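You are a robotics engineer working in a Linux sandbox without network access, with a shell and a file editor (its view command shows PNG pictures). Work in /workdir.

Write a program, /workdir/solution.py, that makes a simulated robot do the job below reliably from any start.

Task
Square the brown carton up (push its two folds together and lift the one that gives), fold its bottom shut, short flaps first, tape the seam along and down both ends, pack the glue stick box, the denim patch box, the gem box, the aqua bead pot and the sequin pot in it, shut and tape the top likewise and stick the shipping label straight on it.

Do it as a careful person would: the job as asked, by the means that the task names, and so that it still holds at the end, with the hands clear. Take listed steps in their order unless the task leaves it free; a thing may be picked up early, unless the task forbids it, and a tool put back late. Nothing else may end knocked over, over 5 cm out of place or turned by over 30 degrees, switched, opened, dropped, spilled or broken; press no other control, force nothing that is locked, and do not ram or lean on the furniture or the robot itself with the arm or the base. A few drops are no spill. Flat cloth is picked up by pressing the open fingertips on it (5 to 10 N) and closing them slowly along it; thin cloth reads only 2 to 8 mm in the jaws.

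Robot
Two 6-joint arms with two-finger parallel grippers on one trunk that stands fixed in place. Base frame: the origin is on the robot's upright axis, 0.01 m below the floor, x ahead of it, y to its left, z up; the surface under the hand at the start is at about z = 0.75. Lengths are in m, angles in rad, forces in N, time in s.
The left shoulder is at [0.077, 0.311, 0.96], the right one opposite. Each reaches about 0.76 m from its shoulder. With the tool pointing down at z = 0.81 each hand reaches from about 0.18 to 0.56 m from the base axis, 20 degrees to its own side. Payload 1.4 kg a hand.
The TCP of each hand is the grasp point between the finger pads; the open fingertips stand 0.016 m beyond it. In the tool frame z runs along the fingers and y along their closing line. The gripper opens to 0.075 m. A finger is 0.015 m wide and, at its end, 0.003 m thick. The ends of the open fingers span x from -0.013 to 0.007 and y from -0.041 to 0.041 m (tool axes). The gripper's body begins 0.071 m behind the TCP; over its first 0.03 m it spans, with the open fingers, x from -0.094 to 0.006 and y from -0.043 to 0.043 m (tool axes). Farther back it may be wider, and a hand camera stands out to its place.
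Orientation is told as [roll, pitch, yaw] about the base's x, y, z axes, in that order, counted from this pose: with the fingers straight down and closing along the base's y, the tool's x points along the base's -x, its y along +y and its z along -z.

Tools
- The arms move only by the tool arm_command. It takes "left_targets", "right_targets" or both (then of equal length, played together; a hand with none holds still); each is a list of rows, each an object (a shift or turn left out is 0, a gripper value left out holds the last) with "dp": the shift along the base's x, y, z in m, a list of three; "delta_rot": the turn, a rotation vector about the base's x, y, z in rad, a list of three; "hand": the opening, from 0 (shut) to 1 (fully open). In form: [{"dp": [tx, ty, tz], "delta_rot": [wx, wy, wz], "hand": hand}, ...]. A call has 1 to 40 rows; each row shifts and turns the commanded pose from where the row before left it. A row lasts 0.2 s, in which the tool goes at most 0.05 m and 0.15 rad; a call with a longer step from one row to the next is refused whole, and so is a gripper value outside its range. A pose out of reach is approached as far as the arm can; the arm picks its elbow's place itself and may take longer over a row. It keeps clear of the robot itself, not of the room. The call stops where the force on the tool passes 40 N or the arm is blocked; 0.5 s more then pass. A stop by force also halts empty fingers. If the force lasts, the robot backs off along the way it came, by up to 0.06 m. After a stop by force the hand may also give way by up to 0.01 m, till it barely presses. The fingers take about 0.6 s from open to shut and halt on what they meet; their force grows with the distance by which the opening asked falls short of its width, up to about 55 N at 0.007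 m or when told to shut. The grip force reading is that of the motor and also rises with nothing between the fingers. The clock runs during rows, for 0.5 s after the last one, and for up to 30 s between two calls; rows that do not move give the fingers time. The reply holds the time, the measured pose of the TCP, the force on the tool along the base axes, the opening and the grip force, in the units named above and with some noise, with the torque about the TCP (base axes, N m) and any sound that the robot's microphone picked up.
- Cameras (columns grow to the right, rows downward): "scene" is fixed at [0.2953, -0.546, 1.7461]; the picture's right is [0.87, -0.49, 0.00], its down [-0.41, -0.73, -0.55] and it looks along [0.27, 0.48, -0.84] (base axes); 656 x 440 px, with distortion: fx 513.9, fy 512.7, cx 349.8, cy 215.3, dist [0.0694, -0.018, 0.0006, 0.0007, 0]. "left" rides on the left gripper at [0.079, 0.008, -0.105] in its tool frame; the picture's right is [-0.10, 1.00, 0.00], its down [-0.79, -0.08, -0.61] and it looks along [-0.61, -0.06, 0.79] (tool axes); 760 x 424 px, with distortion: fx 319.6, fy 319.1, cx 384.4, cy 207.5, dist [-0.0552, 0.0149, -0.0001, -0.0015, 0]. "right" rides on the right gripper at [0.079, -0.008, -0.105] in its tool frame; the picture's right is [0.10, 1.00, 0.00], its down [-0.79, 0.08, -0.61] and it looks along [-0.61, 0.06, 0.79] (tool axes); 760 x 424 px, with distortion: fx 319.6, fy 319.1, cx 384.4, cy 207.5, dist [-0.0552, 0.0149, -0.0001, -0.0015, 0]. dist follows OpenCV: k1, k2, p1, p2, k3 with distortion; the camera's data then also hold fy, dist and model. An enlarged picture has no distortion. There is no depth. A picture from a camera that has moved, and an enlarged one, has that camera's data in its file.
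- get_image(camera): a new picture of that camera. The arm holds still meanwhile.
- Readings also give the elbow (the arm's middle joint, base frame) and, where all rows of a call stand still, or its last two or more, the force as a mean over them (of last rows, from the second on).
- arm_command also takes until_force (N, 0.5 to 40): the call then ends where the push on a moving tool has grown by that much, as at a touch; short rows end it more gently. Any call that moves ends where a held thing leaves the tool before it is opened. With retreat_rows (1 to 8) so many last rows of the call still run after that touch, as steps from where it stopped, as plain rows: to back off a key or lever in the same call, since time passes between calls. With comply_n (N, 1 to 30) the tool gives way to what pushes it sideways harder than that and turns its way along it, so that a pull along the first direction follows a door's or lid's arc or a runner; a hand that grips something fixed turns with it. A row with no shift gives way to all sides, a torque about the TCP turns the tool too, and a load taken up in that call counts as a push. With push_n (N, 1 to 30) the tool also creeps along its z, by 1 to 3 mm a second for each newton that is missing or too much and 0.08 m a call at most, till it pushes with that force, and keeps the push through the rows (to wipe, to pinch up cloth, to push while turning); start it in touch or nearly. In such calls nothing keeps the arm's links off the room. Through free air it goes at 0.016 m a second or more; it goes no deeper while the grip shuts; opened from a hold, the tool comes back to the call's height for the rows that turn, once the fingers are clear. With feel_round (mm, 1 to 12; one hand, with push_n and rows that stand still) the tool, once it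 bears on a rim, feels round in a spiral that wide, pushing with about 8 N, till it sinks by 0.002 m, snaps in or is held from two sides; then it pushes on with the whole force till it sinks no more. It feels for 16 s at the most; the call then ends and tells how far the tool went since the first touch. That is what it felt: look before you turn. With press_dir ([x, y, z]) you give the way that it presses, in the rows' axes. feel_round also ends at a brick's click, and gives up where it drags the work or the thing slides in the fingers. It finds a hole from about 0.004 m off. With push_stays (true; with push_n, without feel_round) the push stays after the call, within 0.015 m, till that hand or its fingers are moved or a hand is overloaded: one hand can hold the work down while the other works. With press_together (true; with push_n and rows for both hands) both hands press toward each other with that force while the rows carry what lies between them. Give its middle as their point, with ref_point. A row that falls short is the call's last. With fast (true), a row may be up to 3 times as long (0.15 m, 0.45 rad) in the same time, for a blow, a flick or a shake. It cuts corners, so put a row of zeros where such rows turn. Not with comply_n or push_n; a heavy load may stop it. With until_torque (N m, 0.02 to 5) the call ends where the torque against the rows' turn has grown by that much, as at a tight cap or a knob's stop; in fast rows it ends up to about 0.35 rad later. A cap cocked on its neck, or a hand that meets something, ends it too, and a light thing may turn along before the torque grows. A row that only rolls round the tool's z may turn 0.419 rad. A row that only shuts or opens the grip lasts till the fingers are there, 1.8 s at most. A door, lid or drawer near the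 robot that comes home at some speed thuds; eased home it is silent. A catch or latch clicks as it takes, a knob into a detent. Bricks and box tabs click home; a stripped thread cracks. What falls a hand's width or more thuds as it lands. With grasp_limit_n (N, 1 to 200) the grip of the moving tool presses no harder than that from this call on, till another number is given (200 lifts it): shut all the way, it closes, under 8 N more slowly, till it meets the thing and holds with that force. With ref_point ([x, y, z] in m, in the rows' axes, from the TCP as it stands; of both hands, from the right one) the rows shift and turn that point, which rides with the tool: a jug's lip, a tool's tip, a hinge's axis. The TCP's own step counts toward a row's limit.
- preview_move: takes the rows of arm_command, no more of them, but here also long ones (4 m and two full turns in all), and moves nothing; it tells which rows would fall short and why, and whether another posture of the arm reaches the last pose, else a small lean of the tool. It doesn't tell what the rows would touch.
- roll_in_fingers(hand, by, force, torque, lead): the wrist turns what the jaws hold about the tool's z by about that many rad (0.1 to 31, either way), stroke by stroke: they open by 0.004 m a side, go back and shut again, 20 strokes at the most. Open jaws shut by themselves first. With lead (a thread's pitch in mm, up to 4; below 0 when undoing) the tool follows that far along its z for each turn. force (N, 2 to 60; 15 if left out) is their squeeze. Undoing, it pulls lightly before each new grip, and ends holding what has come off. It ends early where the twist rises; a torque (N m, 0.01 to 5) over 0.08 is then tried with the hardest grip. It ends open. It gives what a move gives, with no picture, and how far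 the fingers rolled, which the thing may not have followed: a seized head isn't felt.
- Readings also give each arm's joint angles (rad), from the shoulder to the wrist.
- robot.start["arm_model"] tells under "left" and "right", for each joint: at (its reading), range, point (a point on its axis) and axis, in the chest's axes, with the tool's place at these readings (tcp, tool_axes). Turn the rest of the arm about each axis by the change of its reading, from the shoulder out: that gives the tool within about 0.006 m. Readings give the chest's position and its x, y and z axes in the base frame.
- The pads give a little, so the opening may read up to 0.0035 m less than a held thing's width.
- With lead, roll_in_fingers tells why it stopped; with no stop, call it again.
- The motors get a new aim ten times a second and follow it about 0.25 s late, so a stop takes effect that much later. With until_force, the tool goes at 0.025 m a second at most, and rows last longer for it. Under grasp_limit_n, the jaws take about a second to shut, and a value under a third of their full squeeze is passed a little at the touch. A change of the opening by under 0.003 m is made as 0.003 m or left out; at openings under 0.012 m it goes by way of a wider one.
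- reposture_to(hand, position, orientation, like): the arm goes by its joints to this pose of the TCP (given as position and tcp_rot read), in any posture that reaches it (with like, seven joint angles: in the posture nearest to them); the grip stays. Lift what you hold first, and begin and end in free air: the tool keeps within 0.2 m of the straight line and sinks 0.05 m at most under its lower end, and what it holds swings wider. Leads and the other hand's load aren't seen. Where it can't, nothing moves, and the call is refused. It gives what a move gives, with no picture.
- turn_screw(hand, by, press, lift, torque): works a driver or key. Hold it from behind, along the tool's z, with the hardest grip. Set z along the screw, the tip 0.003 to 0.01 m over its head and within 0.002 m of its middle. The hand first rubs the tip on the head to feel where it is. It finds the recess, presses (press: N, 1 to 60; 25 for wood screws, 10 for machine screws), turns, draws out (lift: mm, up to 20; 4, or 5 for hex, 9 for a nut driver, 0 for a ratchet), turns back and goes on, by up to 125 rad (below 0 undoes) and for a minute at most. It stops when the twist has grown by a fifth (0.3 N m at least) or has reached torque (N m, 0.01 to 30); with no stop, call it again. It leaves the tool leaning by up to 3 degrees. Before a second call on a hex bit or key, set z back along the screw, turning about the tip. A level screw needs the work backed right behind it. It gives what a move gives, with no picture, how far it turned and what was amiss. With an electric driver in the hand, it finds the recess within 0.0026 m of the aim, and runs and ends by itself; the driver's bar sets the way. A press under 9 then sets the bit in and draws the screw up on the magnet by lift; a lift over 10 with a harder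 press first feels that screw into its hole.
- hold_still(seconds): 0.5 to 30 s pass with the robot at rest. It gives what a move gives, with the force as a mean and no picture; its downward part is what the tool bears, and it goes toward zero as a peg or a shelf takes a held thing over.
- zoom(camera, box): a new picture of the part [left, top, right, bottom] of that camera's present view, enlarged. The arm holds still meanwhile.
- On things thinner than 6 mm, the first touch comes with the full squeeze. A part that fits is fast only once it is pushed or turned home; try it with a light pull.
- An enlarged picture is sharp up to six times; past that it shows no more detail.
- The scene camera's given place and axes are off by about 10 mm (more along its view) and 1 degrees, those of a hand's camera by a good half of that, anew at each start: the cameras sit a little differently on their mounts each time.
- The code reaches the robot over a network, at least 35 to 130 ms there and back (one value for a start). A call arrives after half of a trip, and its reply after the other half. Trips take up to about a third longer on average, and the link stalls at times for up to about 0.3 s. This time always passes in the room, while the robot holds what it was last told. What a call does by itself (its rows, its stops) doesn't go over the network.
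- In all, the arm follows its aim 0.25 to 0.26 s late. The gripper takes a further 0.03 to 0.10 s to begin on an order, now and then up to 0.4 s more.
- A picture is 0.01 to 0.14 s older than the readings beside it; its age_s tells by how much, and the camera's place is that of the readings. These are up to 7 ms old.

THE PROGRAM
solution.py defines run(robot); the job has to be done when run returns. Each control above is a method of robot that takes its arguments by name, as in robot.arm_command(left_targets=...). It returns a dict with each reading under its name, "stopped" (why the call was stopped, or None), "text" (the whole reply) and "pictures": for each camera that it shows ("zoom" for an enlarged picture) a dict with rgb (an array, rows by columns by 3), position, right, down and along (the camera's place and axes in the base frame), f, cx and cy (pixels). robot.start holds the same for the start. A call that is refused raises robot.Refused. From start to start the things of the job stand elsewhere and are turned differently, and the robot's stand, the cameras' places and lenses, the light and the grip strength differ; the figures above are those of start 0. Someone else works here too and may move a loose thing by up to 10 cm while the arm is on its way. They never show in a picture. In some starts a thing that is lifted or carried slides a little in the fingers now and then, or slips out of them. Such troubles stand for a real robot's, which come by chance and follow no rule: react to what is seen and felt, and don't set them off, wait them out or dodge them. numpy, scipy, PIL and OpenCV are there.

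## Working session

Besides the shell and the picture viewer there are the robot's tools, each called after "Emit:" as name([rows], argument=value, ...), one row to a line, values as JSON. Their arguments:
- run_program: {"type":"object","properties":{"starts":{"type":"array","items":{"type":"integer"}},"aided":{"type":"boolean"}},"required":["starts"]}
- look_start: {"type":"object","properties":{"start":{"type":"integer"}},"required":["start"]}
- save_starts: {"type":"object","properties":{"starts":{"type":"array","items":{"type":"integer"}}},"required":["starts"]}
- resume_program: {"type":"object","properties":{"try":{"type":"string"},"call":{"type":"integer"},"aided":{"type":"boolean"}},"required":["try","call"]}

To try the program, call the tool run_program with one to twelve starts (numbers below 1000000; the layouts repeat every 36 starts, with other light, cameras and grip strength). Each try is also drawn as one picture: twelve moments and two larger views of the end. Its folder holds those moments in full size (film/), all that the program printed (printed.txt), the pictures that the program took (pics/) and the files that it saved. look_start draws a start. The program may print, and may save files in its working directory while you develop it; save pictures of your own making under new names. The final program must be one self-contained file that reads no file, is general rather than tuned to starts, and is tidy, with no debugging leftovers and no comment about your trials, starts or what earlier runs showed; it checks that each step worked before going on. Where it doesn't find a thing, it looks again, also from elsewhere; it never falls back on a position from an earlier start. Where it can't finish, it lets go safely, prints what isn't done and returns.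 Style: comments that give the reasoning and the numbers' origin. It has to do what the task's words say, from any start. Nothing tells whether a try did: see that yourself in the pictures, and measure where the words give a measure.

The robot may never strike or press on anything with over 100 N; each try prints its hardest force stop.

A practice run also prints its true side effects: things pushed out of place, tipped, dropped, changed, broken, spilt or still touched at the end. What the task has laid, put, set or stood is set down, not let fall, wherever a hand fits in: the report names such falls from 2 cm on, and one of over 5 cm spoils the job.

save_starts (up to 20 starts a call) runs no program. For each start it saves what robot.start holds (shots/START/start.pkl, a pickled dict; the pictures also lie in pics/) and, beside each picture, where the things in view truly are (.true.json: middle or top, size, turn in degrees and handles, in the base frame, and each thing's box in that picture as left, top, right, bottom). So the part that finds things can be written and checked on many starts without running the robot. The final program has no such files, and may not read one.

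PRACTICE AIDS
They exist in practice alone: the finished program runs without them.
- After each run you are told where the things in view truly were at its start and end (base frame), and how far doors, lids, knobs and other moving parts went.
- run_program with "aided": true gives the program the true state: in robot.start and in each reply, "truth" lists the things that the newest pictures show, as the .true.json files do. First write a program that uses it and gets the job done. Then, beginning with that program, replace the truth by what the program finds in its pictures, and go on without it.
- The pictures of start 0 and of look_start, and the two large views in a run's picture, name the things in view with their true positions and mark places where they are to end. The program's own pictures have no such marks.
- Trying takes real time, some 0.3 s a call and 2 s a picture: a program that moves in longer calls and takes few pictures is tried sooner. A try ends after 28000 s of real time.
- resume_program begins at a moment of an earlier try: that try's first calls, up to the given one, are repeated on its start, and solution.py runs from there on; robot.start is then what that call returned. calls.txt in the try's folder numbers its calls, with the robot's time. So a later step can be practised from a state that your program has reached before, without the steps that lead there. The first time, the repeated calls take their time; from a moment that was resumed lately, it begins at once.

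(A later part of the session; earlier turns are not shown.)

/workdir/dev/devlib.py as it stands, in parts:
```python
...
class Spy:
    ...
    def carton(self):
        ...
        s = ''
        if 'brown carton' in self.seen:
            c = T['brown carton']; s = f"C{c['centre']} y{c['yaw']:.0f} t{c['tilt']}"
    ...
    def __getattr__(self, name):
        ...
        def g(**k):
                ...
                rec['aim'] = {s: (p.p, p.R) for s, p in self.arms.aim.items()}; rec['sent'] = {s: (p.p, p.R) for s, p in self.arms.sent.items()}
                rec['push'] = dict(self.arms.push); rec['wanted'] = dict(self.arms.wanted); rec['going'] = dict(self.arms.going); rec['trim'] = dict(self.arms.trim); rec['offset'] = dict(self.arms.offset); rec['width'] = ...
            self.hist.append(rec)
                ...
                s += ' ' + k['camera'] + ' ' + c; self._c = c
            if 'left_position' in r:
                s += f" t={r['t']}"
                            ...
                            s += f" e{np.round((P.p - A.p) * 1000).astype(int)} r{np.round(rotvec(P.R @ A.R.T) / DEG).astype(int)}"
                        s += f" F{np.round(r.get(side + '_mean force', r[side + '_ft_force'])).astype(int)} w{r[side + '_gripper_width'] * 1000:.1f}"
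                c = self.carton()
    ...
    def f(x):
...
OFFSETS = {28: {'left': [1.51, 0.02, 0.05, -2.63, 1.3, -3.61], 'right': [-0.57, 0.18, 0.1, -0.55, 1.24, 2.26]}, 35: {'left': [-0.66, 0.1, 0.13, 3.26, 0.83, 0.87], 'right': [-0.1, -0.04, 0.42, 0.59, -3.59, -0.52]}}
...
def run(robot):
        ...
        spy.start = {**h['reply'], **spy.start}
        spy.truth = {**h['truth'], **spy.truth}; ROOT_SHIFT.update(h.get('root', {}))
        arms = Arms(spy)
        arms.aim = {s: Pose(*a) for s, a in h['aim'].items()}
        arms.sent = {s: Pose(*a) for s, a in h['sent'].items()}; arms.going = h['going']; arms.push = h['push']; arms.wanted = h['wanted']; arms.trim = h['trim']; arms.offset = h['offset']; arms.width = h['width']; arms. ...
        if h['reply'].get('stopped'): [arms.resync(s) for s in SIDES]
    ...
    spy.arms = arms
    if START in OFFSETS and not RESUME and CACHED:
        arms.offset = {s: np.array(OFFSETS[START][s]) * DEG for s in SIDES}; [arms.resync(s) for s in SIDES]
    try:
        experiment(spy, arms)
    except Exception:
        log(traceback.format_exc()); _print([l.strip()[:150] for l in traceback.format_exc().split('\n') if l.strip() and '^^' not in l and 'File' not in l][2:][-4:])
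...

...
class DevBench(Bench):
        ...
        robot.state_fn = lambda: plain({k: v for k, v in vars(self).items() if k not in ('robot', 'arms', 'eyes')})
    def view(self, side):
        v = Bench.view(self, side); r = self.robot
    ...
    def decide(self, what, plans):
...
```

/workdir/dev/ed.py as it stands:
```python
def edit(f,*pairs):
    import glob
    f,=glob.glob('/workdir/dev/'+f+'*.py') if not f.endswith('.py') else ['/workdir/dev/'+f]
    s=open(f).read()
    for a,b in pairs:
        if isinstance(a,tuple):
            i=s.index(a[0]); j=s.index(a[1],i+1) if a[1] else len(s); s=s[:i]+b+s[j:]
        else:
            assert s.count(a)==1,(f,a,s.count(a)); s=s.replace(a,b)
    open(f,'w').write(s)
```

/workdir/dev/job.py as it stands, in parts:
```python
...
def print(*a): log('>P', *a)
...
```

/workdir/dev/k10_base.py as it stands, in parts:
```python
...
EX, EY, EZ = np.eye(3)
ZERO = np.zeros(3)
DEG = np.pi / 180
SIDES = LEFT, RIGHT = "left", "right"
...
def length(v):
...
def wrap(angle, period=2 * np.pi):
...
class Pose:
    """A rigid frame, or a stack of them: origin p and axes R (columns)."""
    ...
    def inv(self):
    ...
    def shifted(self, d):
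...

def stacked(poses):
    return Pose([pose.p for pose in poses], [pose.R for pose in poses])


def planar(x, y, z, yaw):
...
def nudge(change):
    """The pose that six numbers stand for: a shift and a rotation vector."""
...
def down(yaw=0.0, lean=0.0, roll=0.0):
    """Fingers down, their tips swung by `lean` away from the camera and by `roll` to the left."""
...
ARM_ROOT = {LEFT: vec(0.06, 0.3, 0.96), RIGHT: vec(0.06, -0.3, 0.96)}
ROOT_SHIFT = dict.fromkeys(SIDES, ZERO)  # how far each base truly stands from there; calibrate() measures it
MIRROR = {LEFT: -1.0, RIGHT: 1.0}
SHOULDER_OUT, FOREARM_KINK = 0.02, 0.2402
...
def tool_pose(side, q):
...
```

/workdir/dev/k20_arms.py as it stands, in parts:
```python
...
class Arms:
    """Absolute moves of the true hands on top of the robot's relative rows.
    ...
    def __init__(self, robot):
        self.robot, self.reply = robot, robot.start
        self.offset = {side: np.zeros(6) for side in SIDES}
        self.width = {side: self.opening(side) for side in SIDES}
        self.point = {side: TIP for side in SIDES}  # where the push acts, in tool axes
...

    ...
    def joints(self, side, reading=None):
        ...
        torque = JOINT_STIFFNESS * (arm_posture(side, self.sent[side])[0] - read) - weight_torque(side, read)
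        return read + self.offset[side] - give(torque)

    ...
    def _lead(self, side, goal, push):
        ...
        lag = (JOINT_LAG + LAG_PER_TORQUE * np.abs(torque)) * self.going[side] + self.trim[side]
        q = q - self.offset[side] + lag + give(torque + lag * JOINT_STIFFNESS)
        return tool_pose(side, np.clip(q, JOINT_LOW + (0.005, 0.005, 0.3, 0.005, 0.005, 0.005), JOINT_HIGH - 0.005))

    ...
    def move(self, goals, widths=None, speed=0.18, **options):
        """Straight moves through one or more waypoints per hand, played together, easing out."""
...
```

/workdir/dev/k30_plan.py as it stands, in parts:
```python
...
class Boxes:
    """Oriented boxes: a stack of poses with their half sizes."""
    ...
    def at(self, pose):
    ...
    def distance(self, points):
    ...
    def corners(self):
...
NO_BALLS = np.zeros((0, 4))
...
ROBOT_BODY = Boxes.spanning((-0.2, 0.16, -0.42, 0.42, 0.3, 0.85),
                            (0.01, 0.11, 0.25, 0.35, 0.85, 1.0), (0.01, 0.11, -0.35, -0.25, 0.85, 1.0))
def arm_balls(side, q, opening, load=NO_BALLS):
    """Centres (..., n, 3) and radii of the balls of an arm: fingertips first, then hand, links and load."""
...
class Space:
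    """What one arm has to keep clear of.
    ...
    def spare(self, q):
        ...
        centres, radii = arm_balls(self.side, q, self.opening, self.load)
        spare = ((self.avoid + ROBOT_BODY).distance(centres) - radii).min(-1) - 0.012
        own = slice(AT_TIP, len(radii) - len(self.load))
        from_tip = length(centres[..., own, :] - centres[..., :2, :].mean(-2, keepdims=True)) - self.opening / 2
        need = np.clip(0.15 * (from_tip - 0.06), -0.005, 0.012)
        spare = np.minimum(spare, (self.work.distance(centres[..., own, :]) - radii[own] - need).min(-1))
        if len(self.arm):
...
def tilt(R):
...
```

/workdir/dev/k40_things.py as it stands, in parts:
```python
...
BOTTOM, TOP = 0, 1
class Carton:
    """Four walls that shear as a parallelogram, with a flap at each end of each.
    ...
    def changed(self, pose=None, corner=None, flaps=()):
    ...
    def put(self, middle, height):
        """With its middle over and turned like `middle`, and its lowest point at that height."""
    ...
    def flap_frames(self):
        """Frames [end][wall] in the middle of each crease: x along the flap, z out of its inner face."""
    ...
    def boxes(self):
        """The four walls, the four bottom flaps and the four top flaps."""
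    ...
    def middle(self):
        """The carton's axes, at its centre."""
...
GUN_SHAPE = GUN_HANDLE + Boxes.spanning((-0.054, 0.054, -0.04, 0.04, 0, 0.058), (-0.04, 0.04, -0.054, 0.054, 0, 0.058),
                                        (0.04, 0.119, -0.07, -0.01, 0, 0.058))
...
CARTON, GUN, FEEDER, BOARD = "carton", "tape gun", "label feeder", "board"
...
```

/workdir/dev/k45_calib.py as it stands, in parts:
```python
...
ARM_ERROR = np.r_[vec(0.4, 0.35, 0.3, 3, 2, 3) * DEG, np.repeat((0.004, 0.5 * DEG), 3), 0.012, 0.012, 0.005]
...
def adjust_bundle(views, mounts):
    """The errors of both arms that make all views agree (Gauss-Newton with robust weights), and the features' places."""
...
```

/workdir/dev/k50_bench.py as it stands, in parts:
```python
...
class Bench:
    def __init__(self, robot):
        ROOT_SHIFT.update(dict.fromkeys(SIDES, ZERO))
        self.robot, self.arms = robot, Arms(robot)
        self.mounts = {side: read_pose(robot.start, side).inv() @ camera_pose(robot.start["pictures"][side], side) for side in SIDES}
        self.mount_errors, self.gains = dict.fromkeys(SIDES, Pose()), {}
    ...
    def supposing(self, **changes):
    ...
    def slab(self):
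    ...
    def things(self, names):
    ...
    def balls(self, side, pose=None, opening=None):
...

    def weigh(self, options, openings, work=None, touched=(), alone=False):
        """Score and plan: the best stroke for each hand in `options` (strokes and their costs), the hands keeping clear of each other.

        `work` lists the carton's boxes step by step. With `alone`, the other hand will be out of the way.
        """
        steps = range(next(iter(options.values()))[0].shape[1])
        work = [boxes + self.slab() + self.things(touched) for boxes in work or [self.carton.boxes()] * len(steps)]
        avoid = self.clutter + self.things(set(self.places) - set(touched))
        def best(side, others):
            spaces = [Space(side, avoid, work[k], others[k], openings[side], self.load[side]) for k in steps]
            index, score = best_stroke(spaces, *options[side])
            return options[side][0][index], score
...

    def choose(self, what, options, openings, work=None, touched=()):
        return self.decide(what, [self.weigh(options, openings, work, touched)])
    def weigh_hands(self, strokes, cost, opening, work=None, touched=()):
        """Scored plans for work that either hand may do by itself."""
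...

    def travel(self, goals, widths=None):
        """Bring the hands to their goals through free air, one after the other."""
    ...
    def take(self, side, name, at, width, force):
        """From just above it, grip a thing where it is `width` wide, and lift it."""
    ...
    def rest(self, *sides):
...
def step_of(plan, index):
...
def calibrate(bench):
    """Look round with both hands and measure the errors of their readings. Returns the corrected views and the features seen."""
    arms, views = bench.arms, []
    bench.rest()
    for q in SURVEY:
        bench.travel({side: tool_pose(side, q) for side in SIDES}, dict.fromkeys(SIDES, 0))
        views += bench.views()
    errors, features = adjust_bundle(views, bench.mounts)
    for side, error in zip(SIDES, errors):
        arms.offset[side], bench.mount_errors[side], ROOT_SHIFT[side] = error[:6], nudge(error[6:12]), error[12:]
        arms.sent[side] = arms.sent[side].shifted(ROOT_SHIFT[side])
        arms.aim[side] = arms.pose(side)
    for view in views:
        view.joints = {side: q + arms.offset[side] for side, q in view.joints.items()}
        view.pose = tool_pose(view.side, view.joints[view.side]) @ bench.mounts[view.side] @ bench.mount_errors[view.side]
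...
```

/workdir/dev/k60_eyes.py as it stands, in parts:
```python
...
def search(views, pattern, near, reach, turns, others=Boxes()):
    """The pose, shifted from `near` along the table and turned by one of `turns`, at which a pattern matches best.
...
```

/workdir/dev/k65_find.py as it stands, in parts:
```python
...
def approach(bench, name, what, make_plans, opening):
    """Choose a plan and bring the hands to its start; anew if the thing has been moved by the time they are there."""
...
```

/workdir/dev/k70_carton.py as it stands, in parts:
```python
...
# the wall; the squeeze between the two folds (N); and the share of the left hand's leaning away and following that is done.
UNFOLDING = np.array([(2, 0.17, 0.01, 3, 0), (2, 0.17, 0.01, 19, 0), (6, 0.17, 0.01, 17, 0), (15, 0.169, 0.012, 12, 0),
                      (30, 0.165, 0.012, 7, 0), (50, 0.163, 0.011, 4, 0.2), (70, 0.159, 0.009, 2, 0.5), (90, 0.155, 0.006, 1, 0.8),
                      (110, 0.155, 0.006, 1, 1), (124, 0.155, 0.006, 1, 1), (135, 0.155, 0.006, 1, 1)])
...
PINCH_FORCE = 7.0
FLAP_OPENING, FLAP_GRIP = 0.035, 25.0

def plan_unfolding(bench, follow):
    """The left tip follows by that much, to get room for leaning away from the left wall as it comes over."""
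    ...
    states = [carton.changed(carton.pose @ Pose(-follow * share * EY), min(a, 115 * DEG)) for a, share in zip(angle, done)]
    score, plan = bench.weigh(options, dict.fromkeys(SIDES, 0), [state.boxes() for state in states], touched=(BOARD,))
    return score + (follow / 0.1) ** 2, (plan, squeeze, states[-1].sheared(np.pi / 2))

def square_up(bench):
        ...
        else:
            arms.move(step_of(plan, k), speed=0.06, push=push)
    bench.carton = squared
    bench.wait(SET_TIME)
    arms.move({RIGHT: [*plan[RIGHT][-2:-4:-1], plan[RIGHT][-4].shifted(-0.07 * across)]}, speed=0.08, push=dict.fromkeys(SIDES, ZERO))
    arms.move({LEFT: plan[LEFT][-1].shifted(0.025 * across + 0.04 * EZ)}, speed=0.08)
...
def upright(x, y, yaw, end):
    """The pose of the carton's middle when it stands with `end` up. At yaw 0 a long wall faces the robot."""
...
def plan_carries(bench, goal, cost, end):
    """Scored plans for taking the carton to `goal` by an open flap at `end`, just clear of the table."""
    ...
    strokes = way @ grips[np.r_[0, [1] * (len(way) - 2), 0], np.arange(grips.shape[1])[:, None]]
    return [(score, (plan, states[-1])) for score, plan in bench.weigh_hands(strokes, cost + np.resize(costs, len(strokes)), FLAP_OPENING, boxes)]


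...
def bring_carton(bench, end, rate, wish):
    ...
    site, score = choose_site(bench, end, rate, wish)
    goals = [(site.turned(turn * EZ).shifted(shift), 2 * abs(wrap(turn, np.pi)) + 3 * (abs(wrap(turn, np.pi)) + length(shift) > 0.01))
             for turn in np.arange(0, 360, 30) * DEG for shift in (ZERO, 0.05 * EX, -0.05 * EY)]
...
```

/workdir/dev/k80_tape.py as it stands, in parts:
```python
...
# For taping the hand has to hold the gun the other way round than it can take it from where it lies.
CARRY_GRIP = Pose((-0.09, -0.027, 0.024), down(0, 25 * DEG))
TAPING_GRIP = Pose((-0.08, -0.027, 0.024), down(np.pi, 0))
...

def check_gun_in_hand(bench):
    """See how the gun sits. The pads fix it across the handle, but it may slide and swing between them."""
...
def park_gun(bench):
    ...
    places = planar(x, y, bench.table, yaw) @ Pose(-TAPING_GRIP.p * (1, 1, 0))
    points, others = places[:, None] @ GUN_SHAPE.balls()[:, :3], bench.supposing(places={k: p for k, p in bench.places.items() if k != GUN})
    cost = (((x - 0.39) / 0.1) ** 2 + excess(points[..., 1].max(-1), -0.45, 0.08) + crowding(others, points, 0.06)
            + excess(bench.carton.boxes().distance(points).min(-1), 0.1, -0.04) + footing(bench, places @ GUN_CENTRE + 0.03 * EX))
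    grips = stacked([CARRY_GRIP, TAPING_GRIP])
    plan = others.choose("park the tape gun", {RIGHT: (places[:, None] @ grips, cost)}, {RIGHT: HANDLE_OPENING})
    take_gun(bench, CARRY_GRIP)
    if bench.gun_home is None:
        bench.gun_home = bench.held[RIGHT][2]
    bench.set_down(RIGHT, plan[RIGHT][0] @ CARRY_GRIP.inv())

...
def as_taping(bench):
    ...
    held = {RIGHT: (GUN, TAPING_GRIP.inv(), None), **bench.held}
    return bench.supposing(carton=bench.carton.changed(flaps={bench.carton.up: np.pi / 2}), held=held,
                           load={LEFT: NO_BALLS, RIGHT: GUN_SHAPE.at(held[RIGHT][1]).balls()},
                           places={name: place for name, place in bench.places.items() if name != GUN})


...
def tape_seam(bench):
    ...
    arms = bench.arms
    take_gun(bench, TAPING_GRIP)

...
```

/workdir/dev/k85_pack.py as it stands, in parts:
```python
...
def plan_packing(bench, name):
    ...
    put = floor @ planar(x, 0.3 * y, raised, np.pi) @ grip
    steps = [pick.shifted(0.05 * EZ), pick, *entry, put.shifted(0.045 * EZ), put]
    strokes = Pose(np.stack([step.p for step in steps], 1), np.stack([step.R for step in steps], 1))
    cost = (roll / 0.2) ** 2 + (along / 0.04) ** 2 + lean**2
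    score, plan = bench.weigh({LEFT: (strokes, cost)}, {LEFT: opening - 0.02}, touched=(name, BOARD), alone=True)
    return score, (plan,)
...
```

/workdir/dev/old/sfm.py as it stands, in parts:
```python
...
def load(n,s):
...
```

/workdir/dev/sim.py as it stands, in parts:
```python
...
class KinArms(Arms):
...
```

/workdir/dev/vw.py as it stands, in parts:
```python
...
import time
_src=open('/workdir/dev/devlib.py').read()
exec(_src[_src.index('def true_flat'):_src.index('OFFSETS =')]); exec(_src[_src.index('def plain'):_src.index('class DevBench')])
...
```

```bash
cd /workdir && python3 - <<'E'
import pickle,re,collections
O=pickle.load(open('/workdir/runs/063_start2/prev.pkl','rb'))
print(collections.Counter(re.sub(r'[-\d.]+','N',o[2])[:110] for o in O).most_common(8))
print([o[2][:400] for o in O if 'body' in o[2]][:2])
E
```

```text
[('every row is in reach', 343), ("left hand would fall short: row N, N (row N: the arm would meet the robot's body; short by N m and N rad; no c", 8), ("right hand would fall short: row N, N (row N: the arm would meet the robot's body; short by N m and N rad; no ", 7), ("left hand would fall short: row N, N, N, N, N (row N: the arm would meet the robot's body; short by N m and N ", 7), ("left hand would fall short: row N, N, N, N, N, N (row N: the arm would meet the robot's body; short by N m and", 5), ("left hand would fall short: row N (row N: the arm would meet the robot's body; short by N m and N rad; no clea", 5), ("left hand would fall short: row N, N, N, N (row N: the arm would meet the robot's body; short by N m and N rad", 5), ("right hand would fall short: row N, N, N, N, N, N, N (row N: the arm would meet the robot's body; short by N m", 4)]
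["right hand would fall short: row 38, 39, 40 (row 38: the arm would meet the robot's body; short by 0.004 m and 0.017 rad; no clear posture reaches the last pose from here)", "left hand would fall short: row 38, 39, 40 (row 38: the arm would meet the robot's body; short by 0.009 m and 0.035 rad; no clear posture reaches the last pose from here)"]
```

```bash
cd /workdir && cat > /tmp/b.py <<'E'
exec(open('/workdir/dev/off.py').read())
import re
O=pickle.load(open('/workdir/runs/063_start2/prev.pkl','rb'))
good=[];bad=[]
for s,Q,t in O:
    m=re.search(r"row (\d+): the arm would meet the robot's body",t)
    k=int(m[1]) if m else 41 if t.startswith('every') else int(re.search(r'row (\d+)',t)[1])
    good+=[arm_balls(s,q,0.035)[0] for q in Q[max(k-6,0):k]]
    if m: bad.append((s,Q[k],arm_balls(s,Q[k],0.035)[0]))
r=arm_balls(LEFT,Q[0],0.035)[1]; good=np.array(good)
if __name__=='__main__':
  g=(ROBOT_BODY.distance(good)-r).min(1); print('good',np.percentile(g,[0,1,5,10,25]))
  for s,q,c in sorted(bad,key=lambda b:(ROBOT_BODY.distance(b[2])-r).min())[8:]:
    d=ROBOT_BODY.distance(c)-r; i=d.argmin(); P=tool_pose(s,q); j=(length(c[:,:2])-r).argmin()
    print(s[0],f'{d[i]*1000:.0f}',i,c[i].round(2),'pole',j,f'{(length(c[j,:2])-r[j]):.3f}',(q/DEG).round().astype(int))
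E
python3 /tmp/b.py | sed 's/  */ /g'
```

```text
good [-0.044 -0.015 0.003 0.01 0.026]
r -16 31 [ 0.11 -0.24 0.94] pole 43 0.229 [-23 -11 170 6 39 34]
l -15 31 [0.11 0.27 1.01] pole 36 0.097 [ 78 -33 146 47 155 -2]
l -15 31 [0.17 0.13 0.86] pole 34 0.174 [ 56 -3 154 -22 123 17]
l -14 31 [0.18 0.11 0.81] pole 31 0.179 [ 33 32 152 -53 66 43]
r -12 31 [ 0.17 -0.04 0.86] pole 31 0.146 [ 49 24 129 -4 88 42]
l -10 36 [ 0.19 -0.24 0.86] pole 43 0.067 [ 76 76 47 68 124 -35]
r -10 31 [ 0.18 -0.34 0.85] pole 41 0.291 [-20 17 142 28 27 -40]
l -10 31 [ 0.17 -0.1 0.87] pole 34 0.110 [ 71 25 143 -52 148 84]
l -9 31 [ 0.16 -0.09 0.87] pole 43 0.108 [68 52 75 30 90 26]
l -9 31 [0.16 0.44 0.85] pole 41 0.332 [-40 31 126 51 42 -62]
r -8 23 [ 0.17 -0.32 0.85] pole 41 0.285 [ 6 41 133 79 125 -103]
r -7 22 [ 0.12 -0.25 0.94] pole 34 0.224 [ 40 -7 144 74 109 -91]
r -7 0 [ 0.16 -0.31 0.77] pole 41 0.252 [ 27 62 115 71 92 -90]
r -6 31 [ 0.18 -0.1 0.86] pole 31 0.179 [ 34 6 148 24 115 87]
r -6 2 [0.15 0.17 0.85] pole 37 0.066 [ 81 46 68 54 109 32]
l -6 23 [0.17 0.15 0.86] pole 43 0.182 [ 48 39 118 74 104 -71]
r -6 31 [ 0.16 -0.05 0.87] pole 31 0.142 [ 52 10 152 -57 72 30]
r -6 31 [0.17 0.04 0.87] pole 31 0.140 [ 52 40 129 -57 62 70]
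l -5 36 [ 0.16 -0.13 0.89] pole 43 0.077 [ 77 48 94 61 157 27]
l -5 19 [0.17 0.12 0.85] pole 23 0.169 [ 56 14 137 29 89 -28]
l -4 31 [0.05 0.44 0.87] pole 41 0.350 [-80 32 130 48 45 -47]
l -4 31 [0.08 0.22 0.99] pole 31 0.209 [ 18 -41 149 51 94 33]
l -4 1 [0.16 0.15 0.78] pole 43 0.155 [ 56 46 106 66 91 -18]
l -3 31 [0.18 0.3 0.87] pole 43 0.236 [-14 -8 161 -9 62 5]
r -3 31 [ 0.07 -0.12 0.88] pole 36 0.106 [ 72 -11 157 -13 107 26]
l -3 23 [ 0.17 -0.09 0.85] pole 43 0.147 [ 59 41 127 -47 44 -86]
l -3 23 [0.17 0.16 0.86] pole 23 0.214 [ 25 20 142 39 62 -93]
l -3 31 [0.19 0.25 0.85] pole 23 0.178 [ 30 -26 170 -5 41 -41]
l -2 31 [0.15 0.19 0.88] pole 34 0.197 [ 48 1 149 1 94 5]
l -2 23 [0.17 0.06 0.86] pole 23 0.160 [ 41 24 148 -15 34 -82]
r -2 26 [0.18 0.03 0.85] pole 37 0.102 [ 73 40 100 59 120 -19]
l -1 31 [0.14 0.35 0.88] pole 43 0.229 [-25 -10 152 46 27 -65]
l -1 31 [0.1 0.44 0.86] pole 41 0.337 [ -53 29 131 82 46 -105]
r -1 23 [ 0.17 -0.06 0.86] pole 43 0.154 [ 57 36 108 79 93 -94]
r -0 31 [ 0.06 -0.22 0.9 ] pole 34 0.169 [ 57 24 140 79 143 85]
l -0 18 [0.18 0.41 0.84] pole 43 0.254 [-15 0 163 8 146 86]
l 0 22 [ 0.15 -0.08 0.87] pole 37 0.059 [ 83 40 90 70 120 -64]
l 0 0 [0.16 0.24 0.81] pole 0 0.289 [-18 34 135 55 71 59]
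l 0 0 [0.16 0.38 0.84] pole 43 0.252 [-18 -1 140 56 115 74]
l 1 23 [ 0.18 -0.03 0.84] pole 34 0.119 [ 70 24 123 16 109 -80]
l 1 1 [ 0.17 -0.17 0.83] pole 43 0.161 [56 72 54 59 21 -6]
l 1 5 [0.17 0.1 0.85] pole 23 0.132 [ 57 31 106 74 71 -92]
l 2 21 [0.18 0.08 0.85] pole 23 0.152 [ 49 9 146 9 64 -73]
r 2 0 [ 0.17 -0.13 0.83] pole 0 0.209 [ 31 45 107 77 51 -61]
l 3 17 [0.16 0.09 0.86] pole 23 0.157 [ 48 15 134 37 69 -79]
l 3 19 [0.17 0.02 0.86] pole 31 0.044 [ 74 27 112 61 127 73]
l 3 15 [ 0.17 -0.01 0.84] pole 23 0.139 [ 56 30 116 35 51 -89]
r 3 31 [ 0.08 -0.41 0.88] pole 41 0.328 [-49 25 136 74 44 -85]
r 3 22 [0.18 0.15 0.85] pole 43 0.127 [ 65 41 120 -38 68 -74]
r 3 31 [ 0.09 -0.45 0.79] pole 41 0.337 [-58 28 142 37 43 -84]
l 3 23 [ 0.18 -0.01 0.8 ] pole 43 0.150 [ 60 33 153 -56 87 -73]
r 4 31 [ 0.09 -0.34 1.03] pole 36 0.206 [ 47 -42 148 66 115 -18]
l 4 31 [0.09 0.29 1.03] pole 43 0.202 [-19 -45 137 60 98 14]
r 4 24 [ 0.17 -0.04 0.87] pole 38 0.068 [ 81 36 113 57 150 18]
r 4 2 [ 0.17 -0.08 0.85] pole 31 0.145 [ 48 -9 148 21 80 37]
l 4 0 [0.17 0.24 0.85] pole 41 0.284 [ -1 28 126 78 86 106]
r 5 16 [ 0.17 -0.01 0.86] pole 22 0.136 [ 62 23 117 38 80 -85]
l 5 19 [0.18 0.42 0.83] pole 41 0.363 [ -62 40 127 62 41 -113]
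r 5 20 [ 0.17 -0.15 0.87] pole 22 0.174 [ 52 -20 166 3 91 -71]
l 5 19 [0.18 0.18 0.86] pole 43 0.182 [ 54 21 133 52 121 12]
r 5 14 [ 0.17 -0.15 0.86] pole 22 0.167 [ 57 19 127 60 98 -62]
r 7 23 [ 0.17 -0.44 0.85] pole 41 0.331 [-51 27 128 63 71 53]
l 7 22 [0.13 0.17 0.87] pole 34 0.155 [ 60 15 137 75 102 -81]
l 7 9 [0.17 0.09 0.86] pole 34 0.065 [ 80 13 128 48 123 -13]
r 8 7 [ 0.17 -0.43 0.84] pole 41 0.304 [-19 26 132 51 131 46]
r 8 1 [ 0.17 -0.43 0.83] pole 41 0.384 [-72 51 105 83 78 63]
l 9 22 [0.15 0.44 0.86] pole 41 0.356 [-79 35 128 70 37 57]
l 13 15 [0.16 0.02 0.87] pole 36 0.040 [ 86 5 143 6 130 -43]
r 26 31 [ 0.07 -0.26 1.05] pole 34 0.197 [ 48 -18 135 76 111 18]
```

```bash
cd /workdir && cat > dev/F <<'E'
#!/bin/bash
# only the flagged words of a sim output
awk '{s=$1; f=0; for(i=2;i<=NF;i++){ if($i=="FAILED")f=1; if(f||$i~/!/||$i~/^\(/) s=s" "$i}; print s}' ${1:-/tmp/sim.txt} | sed 's/0\./\./g; s/|//g' | sort -n
E
chmod +x dev/F; dev/F /tmp/sim_b.txt; python3 - <<'E'
exec(open('/workdir/dev/ed.py').read())
edit('k10',('''def stacked(poses):
    return Pose([pose.p for pose in poses], [pose.R for pose in poses])
''','''def stacked(poses, axis=0):
    return Pose(*[np.stack(np.broadcast_arrays(*parts), axis) for parts in zip(*[(pose.p, pose.R) for pose in poses])])
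'''),
('''ROOT_SHIFT = dict.fromkeys(SIDES, ZERO)  # how far each base truly stands from there; calibrate() measures it
''','''# How far each base truly stands from there, and each joint from its reading; calibrate() measures both.
ROOT_SHIFT, JOINT_ZERO = dict.fromkeys(SIDES, ZERO), dict.fromkeys(SIDES, np.zeros(6))
'''))
edit('k20',('''        self.offset = {side: np.zeros(6) for side in SIDES}
''',''),('read + self.offset[side]','read + JOINT_ZERO[side]'),('q - self.offset[side]','q - JOINT_ZERO[side]'))
edit('k50',('arms.offset[side], bench.mount','JOINT_ZERO[side], bench.mount'),('q + arms.offset[side]','q + JOINT_ZERO[side]'),
('''        ROOT_SHIFT.update(dict.fromkeys(SIDES, ZERO))
        self.robot, self.arms = robot, Arms(robot)
''','''        self.robot, self.arms = robot, Arms(robot)
'''),
('''    errors, features = adjust_bundle(views, bench.mounts)
    for side, error in zip(SIDES, errors):
        JOINT_ZERO[side], bench.mount_errors[side], ROOT_SHIFT[side] = error[:6], nudge(error[6:12]), error[12:]
        arms.sent[side] = arms.sent[side].shifted(ROOT_SHIFT[side])
        arms.aim[side] = arms.pose(side)
''','''    errors, features = adjust_bundle(views, bench.mounts)
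    assume(errors)
'''),
('''    arms, views = bench.arms, []
    bench.rest()
''','''    arms, views = bench.arms, []

    def assume(errors):
        for side, error in zip(SIDES, errors):
            arms.sent[side] = arms.sent[side].shifted(error[12:] - ROOT_SHIFT[side])
            JOINT_ZERO[side], bench.mount_errors[side], ROOT_SHIFT[side] = error[:6], nudge(error[6:12]), error[12:]
            arms.aim[side] = arms.pose(side)

    assume(np.zeros((2, len(ARM_ERROR))))
    bench.rest()
'''),
('''    def weigh(self, options, openings, work=None, touched=(), alone=False):''','''    def weigh(self, options, openings, cartons=None, touched=(CARTON,), alone=False):'''),
('''        `work` lists the carton's boxes step by step. With `alone`, the other hand will be out of the way.
''','''        `cartons` lists the carton's boxes step by step, and `touched` names what the fingertips may meet.
        With `alone`, the other hand will be out of the way.
'''),
(('''        work = [boxes + self.slab()''','''            index, score = best_stroke'''),'''        work, avoid = self.slab() + self.things(touched), self.clutter + self.things(set(self.places) - set(touched))
        scenes = [(avoid, work + boxes) if CARTON in touched else (avoid + boxes, work) for boxes in cartons or [self.carton.boxes()] * len(steps)]

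        def best(side, others):
            spaces = [Space(side, *scenes[k], others[k], openings[side], self.load[side]) for k in steps]
'''),
(('''    def choose(self''','''    def travel'''),'''    def choose(self, what, *args, **kwargs):
        return self.decide(what, [self.weigh(*args, **kwargs)])

'''))
edit('k30',('''        spare = ((self.avoid + ROBOT_BODY).distance(centres) - radii).min(-1) - 0.012
''','''        spare = ((self.avoid + ROBOT_BODY).distance(centres) - radii).min(-1) - 0.012
        if (ROBOT_BODY.distance(centres) - radii).min() < 0.05:  # the robot judges that by its readings
            as_read, sizes = arm_balls(self.side, q - JOINT_ZERO[self.side], self.opening)
            spare = np.minimum(spare, (ROBOT_BODY.distance(as_read - ROOT_SHIFT[self.side]) - sizes).min(-1) - 0.018)
'''))
edit('k70',('''UNFOLDING = np.array([(2, 0.17, 0.01, 3, 0), (2, 0.17, 0.01, 19, 0), (6, 0.17, 0.01, 17, 0), (15, 0.169, 0.012, 12, 0),
                      (30, 0.165, 0.012, 7, 0),''','''UNFOLDING = np.array([(2, 0.17, 0.01, 3, 0), (2, 0.17, 0.01, 20, 0), (6, 0.17, 0.01, 21, 0), (14, 0.169, 0.012, 20, 0),
                      (30, 0.165, 0.012, 9, 0),'''),
("touched=(BOARD,))\n    return score + (follow","touched=(CARTON, BOARD))\n    return score + (follow"),
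('''            arms.move(step_of(plan, k), speed=0.06, push=push)
''','''            arms.move(step_of(plan, k), speed=0.06, push=push)
        behind = [(arms.pose(side).p - arms.aim[side].p) @ across for side in SIDES]
        require(behind[0] - behind[1] < 0.032, "neither fold gives")
'''),
('''    return [(score, (plan, states[-1])) for score, plan in bench.weigh_hands(strokes, cost + np.resize(costs, len(strokes)), FLAP_OPENING, boxes)]
''','''    plans = [bench.weigh({side: (strokes, cost + np.resize(costs, len(strokes)))}, {side: FLAP_OPENING}, boxes, (), True) for side in SIDES]
    return [(score, (plan, states[-1])) for score, plan in plans]
'''),
("FLAP_OPENING, FLAP_GRIP = 0.035","FLAP_OPENING, FLAP_GRIP = 0.04"),
("2 * abs(wrap(turn, np.pi)) + 3 * (abs","0.3 * abs(wrap(turn, np.pi)) + 1.5 * (abs"))
edit('k80',(('CARRY_GRIP = Pose','def check_gun'),'''CARRY_GRIPS = Pose((-0.09, -0.027, 0.024), down(0, np.arange(-10, 31, 5) * DEG))
TAPING_GRIP = Pose((-0.08, -0.027, 0.024), down(np.pi, 0))


def take_gun(bench, grips, *destinations):
    def plans():
        strokes = stacked([bench.places[GUN] @ grips @ Pose(-0.06 * EZ)] + [place @ grips for place in (bench.places[GUN], *destinations)], 1)
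        score, plan = bench.without(GUN).weigh({RIGHT: (strokes, tilt(grips.R) ** 2)}, {RIGHT: HANDLE_OPENING}, alone=True)
        return [(score, (plan,))]

    plan, = approach(bench, GUN, "take the tape gun", plans, HANDLE_OPENING)
    bench.take(RIGHT, GUN, plan[RIGHT][1], HANDLE_WIDTH, 200)
    check_gun_in_hand(bench)


'''),
("bench.supposing(places={k: p for k, p in bench.places.items() if k != GUN})","bench.without(GUN)"),
("stacked([CARRY_GRIP, TAPING_GRIP])","stacked([TAPING_GRIP, *CARRY_GRIPS[2::5]])"),
('''    take_gun(bench, CARRY_GRIP)
    if''','''    place = plan[RIGHT][0] @ TAPING_GRIP.inv()
    take_gun(bench, CARRY_GRIPS, place)
    if'''),("plan[RIGHT][0] @ CARRY_GRIP.inv())","place)"),("take_gun(bench, CARRY_GRIP)\n","take_gun(bench, CARRY_GRIPS, home)\n"),
("take_gun(bench, TAPING_GRIP)","take_gun(bench, TAPING_GRIP[None])"),
('''    return bench.supposing(carton=bench.carton.changed(flaps={bench.carton.up: np.pi / 2}), held=held,
                           load={LEFT: NO_BALLS, RIGHT: GUN_SHAPE.at(held[RIGHT][1]).balls()},
                           places={name: place for name, place in bench.places.items() if name != GUN})
''','''    return bench.without(GUN).supposing(carton=bench.carton.changed(flaps={bench.carton.up: np.pi / 2}), held=held,
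                                        load={LEFT: NO_BALLS, RIGHT: GUN_SHAPE.at(held[RIGHT][1]).balls()})
'''))
edit('k50',('''    def view(self, side):''','''    def without(self, thing):
        return self.supposing(places={name: place for name, place in self.places.items() if name != thing})

    def view(self, side):'''))
edit('k85',('''    steps = [pick.shifted(0.05 * EZ), pick, *entry, put.shifted(0.045 * EZ), put]
    strokes = Pose(np.stack([step.p for step in steps], 1), np.stack([step.R for step in steps], 1))
''','''    strokes = stacked([pick.shifted(0.05 * EZ), pick, *entry, put.shifted(0.045 * EZ), put], 1)
'''),("opening - 0.02}, touched=(name, BOARD)","opening - 0.02}, touched=(CARTON, name, BOARD)"))
edit('devlib.py',("dict(self.arms.offset)","dict(JOINT_ZERO)"),("; arms.offset = h['offset']",""),("ROOT_SHIFT.update(h.get('root', {}))","ROOT_SHIFT.update(h.get('root', {})); JOINT_ZERO.update(h['offset'])"),
(("    if START in OFFSETS","    try:\n        experiment"),""))
E
grep -n "work=\|, work" dev/k[6-9]*.py; dev/S 1,3 $(seq 0 11) | sed 's/fold-short-flaps/f/g; s/-tape-gun//g'
```

```text
12 (.44,-.02,0) (.46,-.02,42) pack-denim-patch-box:4.2! (.42,-.04,42)m-.03! (.46,-.02,42)
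13 (.44,.00,0) (.46,-.02,42) (.42,.00,42) (.42,.00,42)
14 (.44,.00,0) (.46,-.02,42) (.42,-.02,42) (.42,.02,49)
15 (.44,.00,0) (.46,-.02,42) (.42,.00,42) (.46,.08,49)
16 (.44,.00,0) (.46,-.02,42) (.42,.00,42) (.50,.02,49)
17 (.44,.00,0)m.02! (.46,-.02,42) (.42,.00,42) (.46,-.10,28)
18 (.44,-.02,0) (.46,-.02,42) (.42,-.02,42) (.42,-.02,42)
19 (.44,.00,0) (.46,-.02,42) (.42,.00,42) (.46,.04,49)
20 (.44,.00,0) (.46,-.02,42) (.42,.00,42) (.44,-.10,28)
21 carry:4.7! (.44,-.10,0) (.46,-.12,28) pack-glue-stick-box:5.4! pack-denim-patch-box:5.7! (.38,-.10,63) (.42,-.14,21) look-at-work:6.1! press-label-on:4.6!
22 (.44,.00,0) (.46,-.02,42) (.42,.00,42) (.46,.04,49)
23 carry:4.6! (.46,.00,0) (.46,-.02,42) (.44,-.00,42) (.44,-.00,42)
24 (.44,.00,0) (.46,-.02,42) (.42,.00,42) (.42,.00,42)
25 squar-up:4.3! (.44,.00,0) (.46,-.02,42) (.44,.00,42) (.44,.00,42)
26 (.44,.00,0) (.46,-.02,42) (.42,-.00,42) (.42,-.10,28) stick-label-on:5.0!
27 (.44,-.04,0) (.46,-.06,35) pack-glue-stick-box:5.4! pack-denim-patch-box:5.5! (.42,-.06,56) (.46,-.06,35)
28 carry:5.8! (.44,.00,0) (.46,-.02,42) (.44,-.00,42) (.46,-.10,28)
29 carry:4.7! (.44,.00,0) (.46,-.02,42) (.44,.00,42) (.44,.00,42)
30 squar-up:14.4! (.44,-.02,0) (.46,-.06,35) pack-denim-patch-box:4.4! (.42,-.04,49)m.01! (.44,-.04,42)
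31 (.44,.00,0) (.46,-.02,42) (.42,.00,42) (.42,.00,42)
32 squar-up:4.7! (.44,.00,0) (.46,-.02,42) (.42,-.00,42) (.42,-.00,42)
33 (.44,.00,0) (.46,-.02,42) (.42,-.00,42) (.42,-.00,42)
34 (.44,-.00,0) (.46,-.02,42) (.42,.00,42) (.42,.00,42)
35 (.44,-.04,0) (.46,-.06,35) pack-glue-stick-box:5.4! pack-denim-patch-box:5.6! (.42,-.06,42) (.44,-.04,42)
0 park:0.0 take:0.0 | squar-up:2.1 | carry:2.3 carry:0.3 f:0.2 f:0.3 (0.44,-0.06,0)| T203 cpu6
1 park:0.0 take:0.0 | squar-up:5.4! | carry:4.8! carry:0.5 f:0.1 f:0.3 (0.44,-0.00,0)| T199 cpu6
2 park:0.0 take:0.0 | squar-up:1.9 | carry:2.9 f:0.1 f:0.3 (0.44,0.00,0)| T190 cpu4
3 park:0.0 take:0.0 | squar-up:1.4 | carry:3.4 carry:0.3 f:0.2 f:0.3 (0.44,-0.08,0)| T209 cpu6
4 park:0.0 take:0.0 | squar-up:2.0 | carry:2.2 carry:0.4 f:0.3 f:0.3 (0.46,-0.10,0)| T208 cpu6
5 park:0.0 take:0.0 | squar-up:2.4 | carry:3.7 f:0.1 f:0.3 (0.44,0.00,0)m-0.04!| T185 cpu4
6 park:0.0 take:0.0 | squar-up:1.8 | carry:2.9 carry:0.4 f:0.2 f:0.3 (0.44,-0.04,0)| T204 cpu6
7 park:0.0 take:0.0 | squar-up:22.3! m-0.26!| carry:1.1 f:0.1 f:0.3 (0.44,-0.00,0)m-0.11!| T193 cpu4
8 park:0.0 take:0.0 | squar-up:1.5 | carry:9.7! carry:0.3 f:0.1 f:0.3 (0.44,0.00,0)m0.00!| T204 cpu6
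9 park:0.0 take:0.0 | squar-up:2.1 | carry:10.9! carry:0.3 f:0.1 f:0.3 (0.44,-0.00,0)| T203 cpu6
10 park:0.0 take:0.0 | squar-up:2.2 | carry:4.5! carry:0.4 f:0.2 f:0.3 (0.44,-0.02,0)| T207 cpu7
11 park:0.0 take:0.0 | squar-up:2.6 | carry:9.2! carry:0.3 f:0.1 f:0.3 (0.44,-0.00,0)| T201 cpu6
```

```bash
cd /workdir && cat > /tmp/m.py <<'E'
import sys; __name__='x'
exec(open('/workdir/dev/sim.py').read())
b=kin(2); b.places={}; b.clutter=Boxes(); b.edge=planar(.17,0,b.table,0); OUT=[]
if sys.argv[1]=='a':
  for x in (.36,.40,.44,.48,.52,.56):
    row=[]
    for y in (-.1,0,.1):
        for yaw in (-40,-20,0,20,40):
            b.carton=Carton(Pose(),np.pi/2).put(planar(x,y,0,yaw*DEG),b.table)
            row.append(f"{min(s for t in range(0,360,30) for s,_ in plan_carries(b,upright(.44,0,t*DEG,BOTTOM),0,BOTTOM)):4.1f}")
        row.append('|')
    print('stand',x,*row)
else:
  for x in (.36,.40,.44,.48,.52):
    row=[]
    for y in (-.1,0,.1):
        for yaw in (-30,-15,0,15,30):
            b.carton=Carton(Pose()).put(planar(x,y,0,yaw*DEG),b.table)
            row.append(f"{min(plan_unfolding(b,d)[0] for d in (0,.06)):4.1f}")
        row.append('|')
    print('square',x,*row)
E
export OMP_NUM_THREADS=1 OPENBLAS_NUM_THREADS=1; python3 /tmp/m.py a > /tmp/a.txt & python3 /tmp/m.py b; wait; cat /tmp/a.txt
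python3 - <<'E'
__name__='x'
exec(open('/workdir/dev/sim.py').read())
print(' '.join(f"{s}:({b.carton.middle.p[0]:.2f},{b.carton.middle.p[1]:.2f},{b.carton.pose.yaw/DEG:.0f})" for s in range(36) for b in [kin(s)]).replace('0.','.'))
for s in range(12):
    b=kin(s); c=b.things([BOARD]).corners()[0]; f=b.things([FEEDER]).corners().reshape(-1,3); k=b.clutter.corners(); k=k[(np.abs(k[...,1]).min(1)<.2)]
    print(s,'edge %.2f board x%.2f-%.2f y>%.2f feeder x>%.2f y<%.2f leaflet x>%.2f'%(b.edge.p[0],c[:,0].min(),c[:,0].max(),c[:,1].min(),f[:,0].min(),f[:,1].max(),k[...,0].min() if len(k) else 9))
E
```

```text
square 0.36  2.3  1.4  1.4  2.2 10.9 |  2.3  1.4  1.4  2.2 10.9 |  3.2  2.9  2.1  2.6 11.2 |
square 0.4  1.5  1.4  1.4  1.4  3.5 |  1.9  1.7  1.4  1.4  4.3 |  3.3  3.2  2.3  2.1  4.6 |
square 0.44  1.8  1.4  1.4  1.4  2.1 |  2.2  1.7  1.7  1.7  2.2 |  3.9  3.5  3.2  3.2  3.2 |
square 0.48  2.2  1.7  1.4  1.4  2.1 |  3.6  2.1  2.1  1.9  1.7 |  9.7  5.1  4.0  3.4  3.2 |
square 0.52  6.9  2.2  1.7  1.7  2.9 |  8.2  3.3  3.2  2.9  2.9 | 12.4  5.5  5.1  5.2  4.8 |
stand 0.36  3.9  4.0  1.1  1.4  2.5 |  3.1  1.6 11.3  1.6  3.1 |  2.5  1.4  1.1  4.0  3.9 |
stand 0.4  3.9  3.3  1.1  1.0  1.3 |  2.8  1.1 11.4  1.1  2.8 |  1.3  1.0  1.1  3.3  3.9 |
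stand 0.44  2.0  3.0  1.0  0.9  1.2 |  1.7  1.0  4.7  1.0  1.7 |  1.2  0.9  1.0  3.0  2.0 |
stand 0.48  0.6  1.4  1.0  0.9  1.2 |  1.1  1.0  4.0  1.0  1.1 |  1.2  0.9  1.0  1.4  0.6 |
stand 0.52  0.3  1.2  0.9  0.4  0.5 |  0.5  0.5  3.7  0.5  0.5 |  0.5  0.4  0.9  1.2  0.3 |
stand 0.56  0.3  0.4  0.3  0.3  0.4 |  0.3  0.3  2.1  0.3  0.3 |  0.4  0.3  0.3  0.4  0.3 |
0:(.50,-.14,17) 1:(.39,-.02,23) 2:(.45,.01,3) 3:(.36,-.21,-9) 4:(.53,-.21,-0) 5:(.50,-.02,7) 6:(.51,-.18,-6) 7:(.47,.01,59) 8:(.36,-.14,-17) 9:(.39,-.03,-21) 10:(.37,-.10,-3) 11:(.38,.04,6) 12:(.43,-.11,7) 13:(.41,-.05,-4) 14:(.40,-.07,-14) 15:(.38,.01,4) 16:(.39,-.06,2) 17:(.49,.02,10) 18:(.45,-.11,-7) 19:(.52,-.01,22) 20:(.40,-.01,20) 21:(.41,-.19,-8) 22:(.45,-.02,2) 23:(.51,.08,0) 24:(.46,-.07,-16) 25:(.52,.07,6) 26:(.40,-.05,-9) 27:(.39,-.13,-1) 28:(.49,-.06,-1) 29:(.51,-.06,4) 30:(.40,-.14,31) 31:(.49,.02,-14) 32:(.53,.02,19) 33:(.41,-.08,11) 34:(.50,.02,-21) 35:(.36,-.12,-19)
0 edge 0.32 board x0.37-0.67 y>0.10 feeder x>0.63 y<-0.35 leaflet x>0.84
1 edge 0.20 board x0.26-0.56 y>0.24 feeder x>0.51 y<-0.18 leaflet x>0.74
2 edge 0.24 board x0.35-0.66 y>0.26 feeder x>0.60 y<-0.18 leaflet x>0.75
3 edge 0.23 board x0.34-0.67 y>0.05 feeder x>0.52 y<-0.33 leaflet x>0.71
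4 edge 0.37 board x0.40-0.71 y>0.06 feeder x>0.69 y<-0.36 leaflet x>0.84
5 edge 0.32 board x0.30-0.64 y>0.23 feeder x>0.67 y<-0.14 leaflet x>0.83
6 edge 0.30 board x0.34-0.65 y>0.12 feeder x>0.65 y<-0.33 leaflet x>0.85
7 edge 0.23 board x0.27-0.60 y>0.19 feeder x>0.54 y<-0.18 leaflet x>0.75
8 edge 0.20 board x0.26-0.56 y>0.15 feeder x>0.52 y<-0.31 leaflet x>0.69
9 edge 0.19 board x0.41-0.72 y>0.20 feeder x>0.48 y<-0.24 leaflet x>0.67
10 edge 0.17 board x0.21-0.52 y>0.13 feeder x>0.48 y<-0.30 leaflet x>0.67
11 edge 0.18 board x0.18-0.50 y>0.25 feeder x>0.54 y<-0.13 leaflet x>0.67
```

```bash
cd /workdir && cat > /tmp/m.py <<'E'
import sys; __name__='x'
exec(open('/workdir/dev/sim.py').read())
b=kin(2); b.places={}; b.clutter=Boxes(); b.edge=planar(.17,0,b.table,0); OUT=[]
def which(c,P):
    F=c.flap_frames(); L=F.inv()@P; k=np.unravel_index((np.abs(L.p[...,2])+np.abs(L.p[...,0]-.06)).argmin(),(2,4)); L=L[k]
    return f"flap{tuple(map(int,k))} at{L.p.round(3)} slant{np.arctan2(L.R[1,2],-L.R[0,2])/DEG:.0f} z{P.R[:,2].round(2)} cam{P.R[:,0].round(2)}"
for x,y,yaw in((.44,0,20),(.44,-.1,0),(.4,0,20),(.52,0,20),(.44,-.1,20),(.44,0,0)):
    b.carton=Carton(Pose(),np.pi/2).put(planar(x,y,0,yaw*DEG),b.table)
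    R=[(s,t,p[0]) for t in range(0,360,30) for s,p in plan_carries(b,upright(.44,0,t*DEG,BOTTOM),0,BOTTOM)]
    s,t,p=min(R,key=lambda r:r[0]); (k,v),=p.items(); print(x,y,yaw,f'{s:.1f}',t,k,which(b.carton,v[1]),[t for s2,t,_ in R if s2<s+1])
for n in (35,36,37,38,46,47,48,49):
    try: H=hist(n)
    except Exception: continue
    T={}; last={}
    for h in H:
        for t in h.get('truth') or []: T[t['name']]=t
        for k in SIDES:
            if 'left_position' in h:
                w=h[k+'_gripper_width']
                if .0015<w<.005 and last.get(k,0)>.01 and 'brown carton' in T: P=Pose(*h['aim'][k]); c=T['brown carton']; print(n,h['n'],k,P.p,'z',P.R[:,2].round(2),'cam',P.R[:,0].round(2),c['centre'],c['yaw'],c['tilt'])
                last[k]=w
E
python3 /tmp/m.py | sed 's/  */ /g'
```

```text
0.44 0 20 1.0 90 left flap(0, 2) at[ 0.063 -0.041 0. ] slant-30 z[ 0.98 -0.17 -0. ] cam[0.17 0.98 0. ] [90]
0.44 -0.1 0 1.0 90 left flap(0, 2) at[ 0.063 -0.041 0. ] slant-30 z[ 0.87 -0.5 -0. ] cam[0.5 0.87 0. ] [90]
0.4 0 20 1.1 90 left flap(0, 2) at[ 0.063 -0.041 0. ] slant-30 z[ 0.98 -0.17 -0. ] cam[0.17 0.98 0. ] [90]
0.52 0 20 0.5 150 left flap(0, 3) at[ 0.063 -0.024 -0. ] slant40 z[ 0.72 0.26 -0.64] cam[0.6 0.22 0.77] [60, 90, 120, 150, 180]
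0.44 -0.1 20 0.9 60 left flap(0, 2) at[ 0.063 -0. 0. ] slant-30 z[ 0.98 -0.17 -0. ] cam[0.17 0.98 0. ] [30, 60, 90]
0.44 0 0 4.7 180 left flap(0, 1) at[0.063 0.023 0. ] slant-60 z[ 0.5 0. -0.87] cam[ 0.87 -0. 0.5 ] [180]
35 34 right [0.383 0.128 0.923] z [0.91 0.41 0. ] cam [ 0.41 -0.91 0. ] [0.486, 0.025, 0.75] -96.0 0
35 42 right [ 0.286 -0.086 0.994] z [-0.07 0.5 -0.87] cam [ 0.11 -0.86 -0.5 ] [0.387, 0.048, 0.884] -169.0 90
37 42 right [0.352 0.04 0.998] z [ 0.49 0.09 -0.87] cam [-0.85 -0.16 -0.5 ] [0.39, 0.056, 0.884] -168.0 90
48 296 left [ 0.311 -0.079 0.924] z [ 0.97 -0.25 -0.01] cam [ 0.25 0.97 -0.01] [0.421, -0.049, 0.923] -75.0 180
49 304 right [0.306 0.018 0.91 ] z [ 0.15 0.31 -0.94] cam [-0.47 -0.81 -0.34] [0.449, 0.04, 0.8] -28.0 90
```

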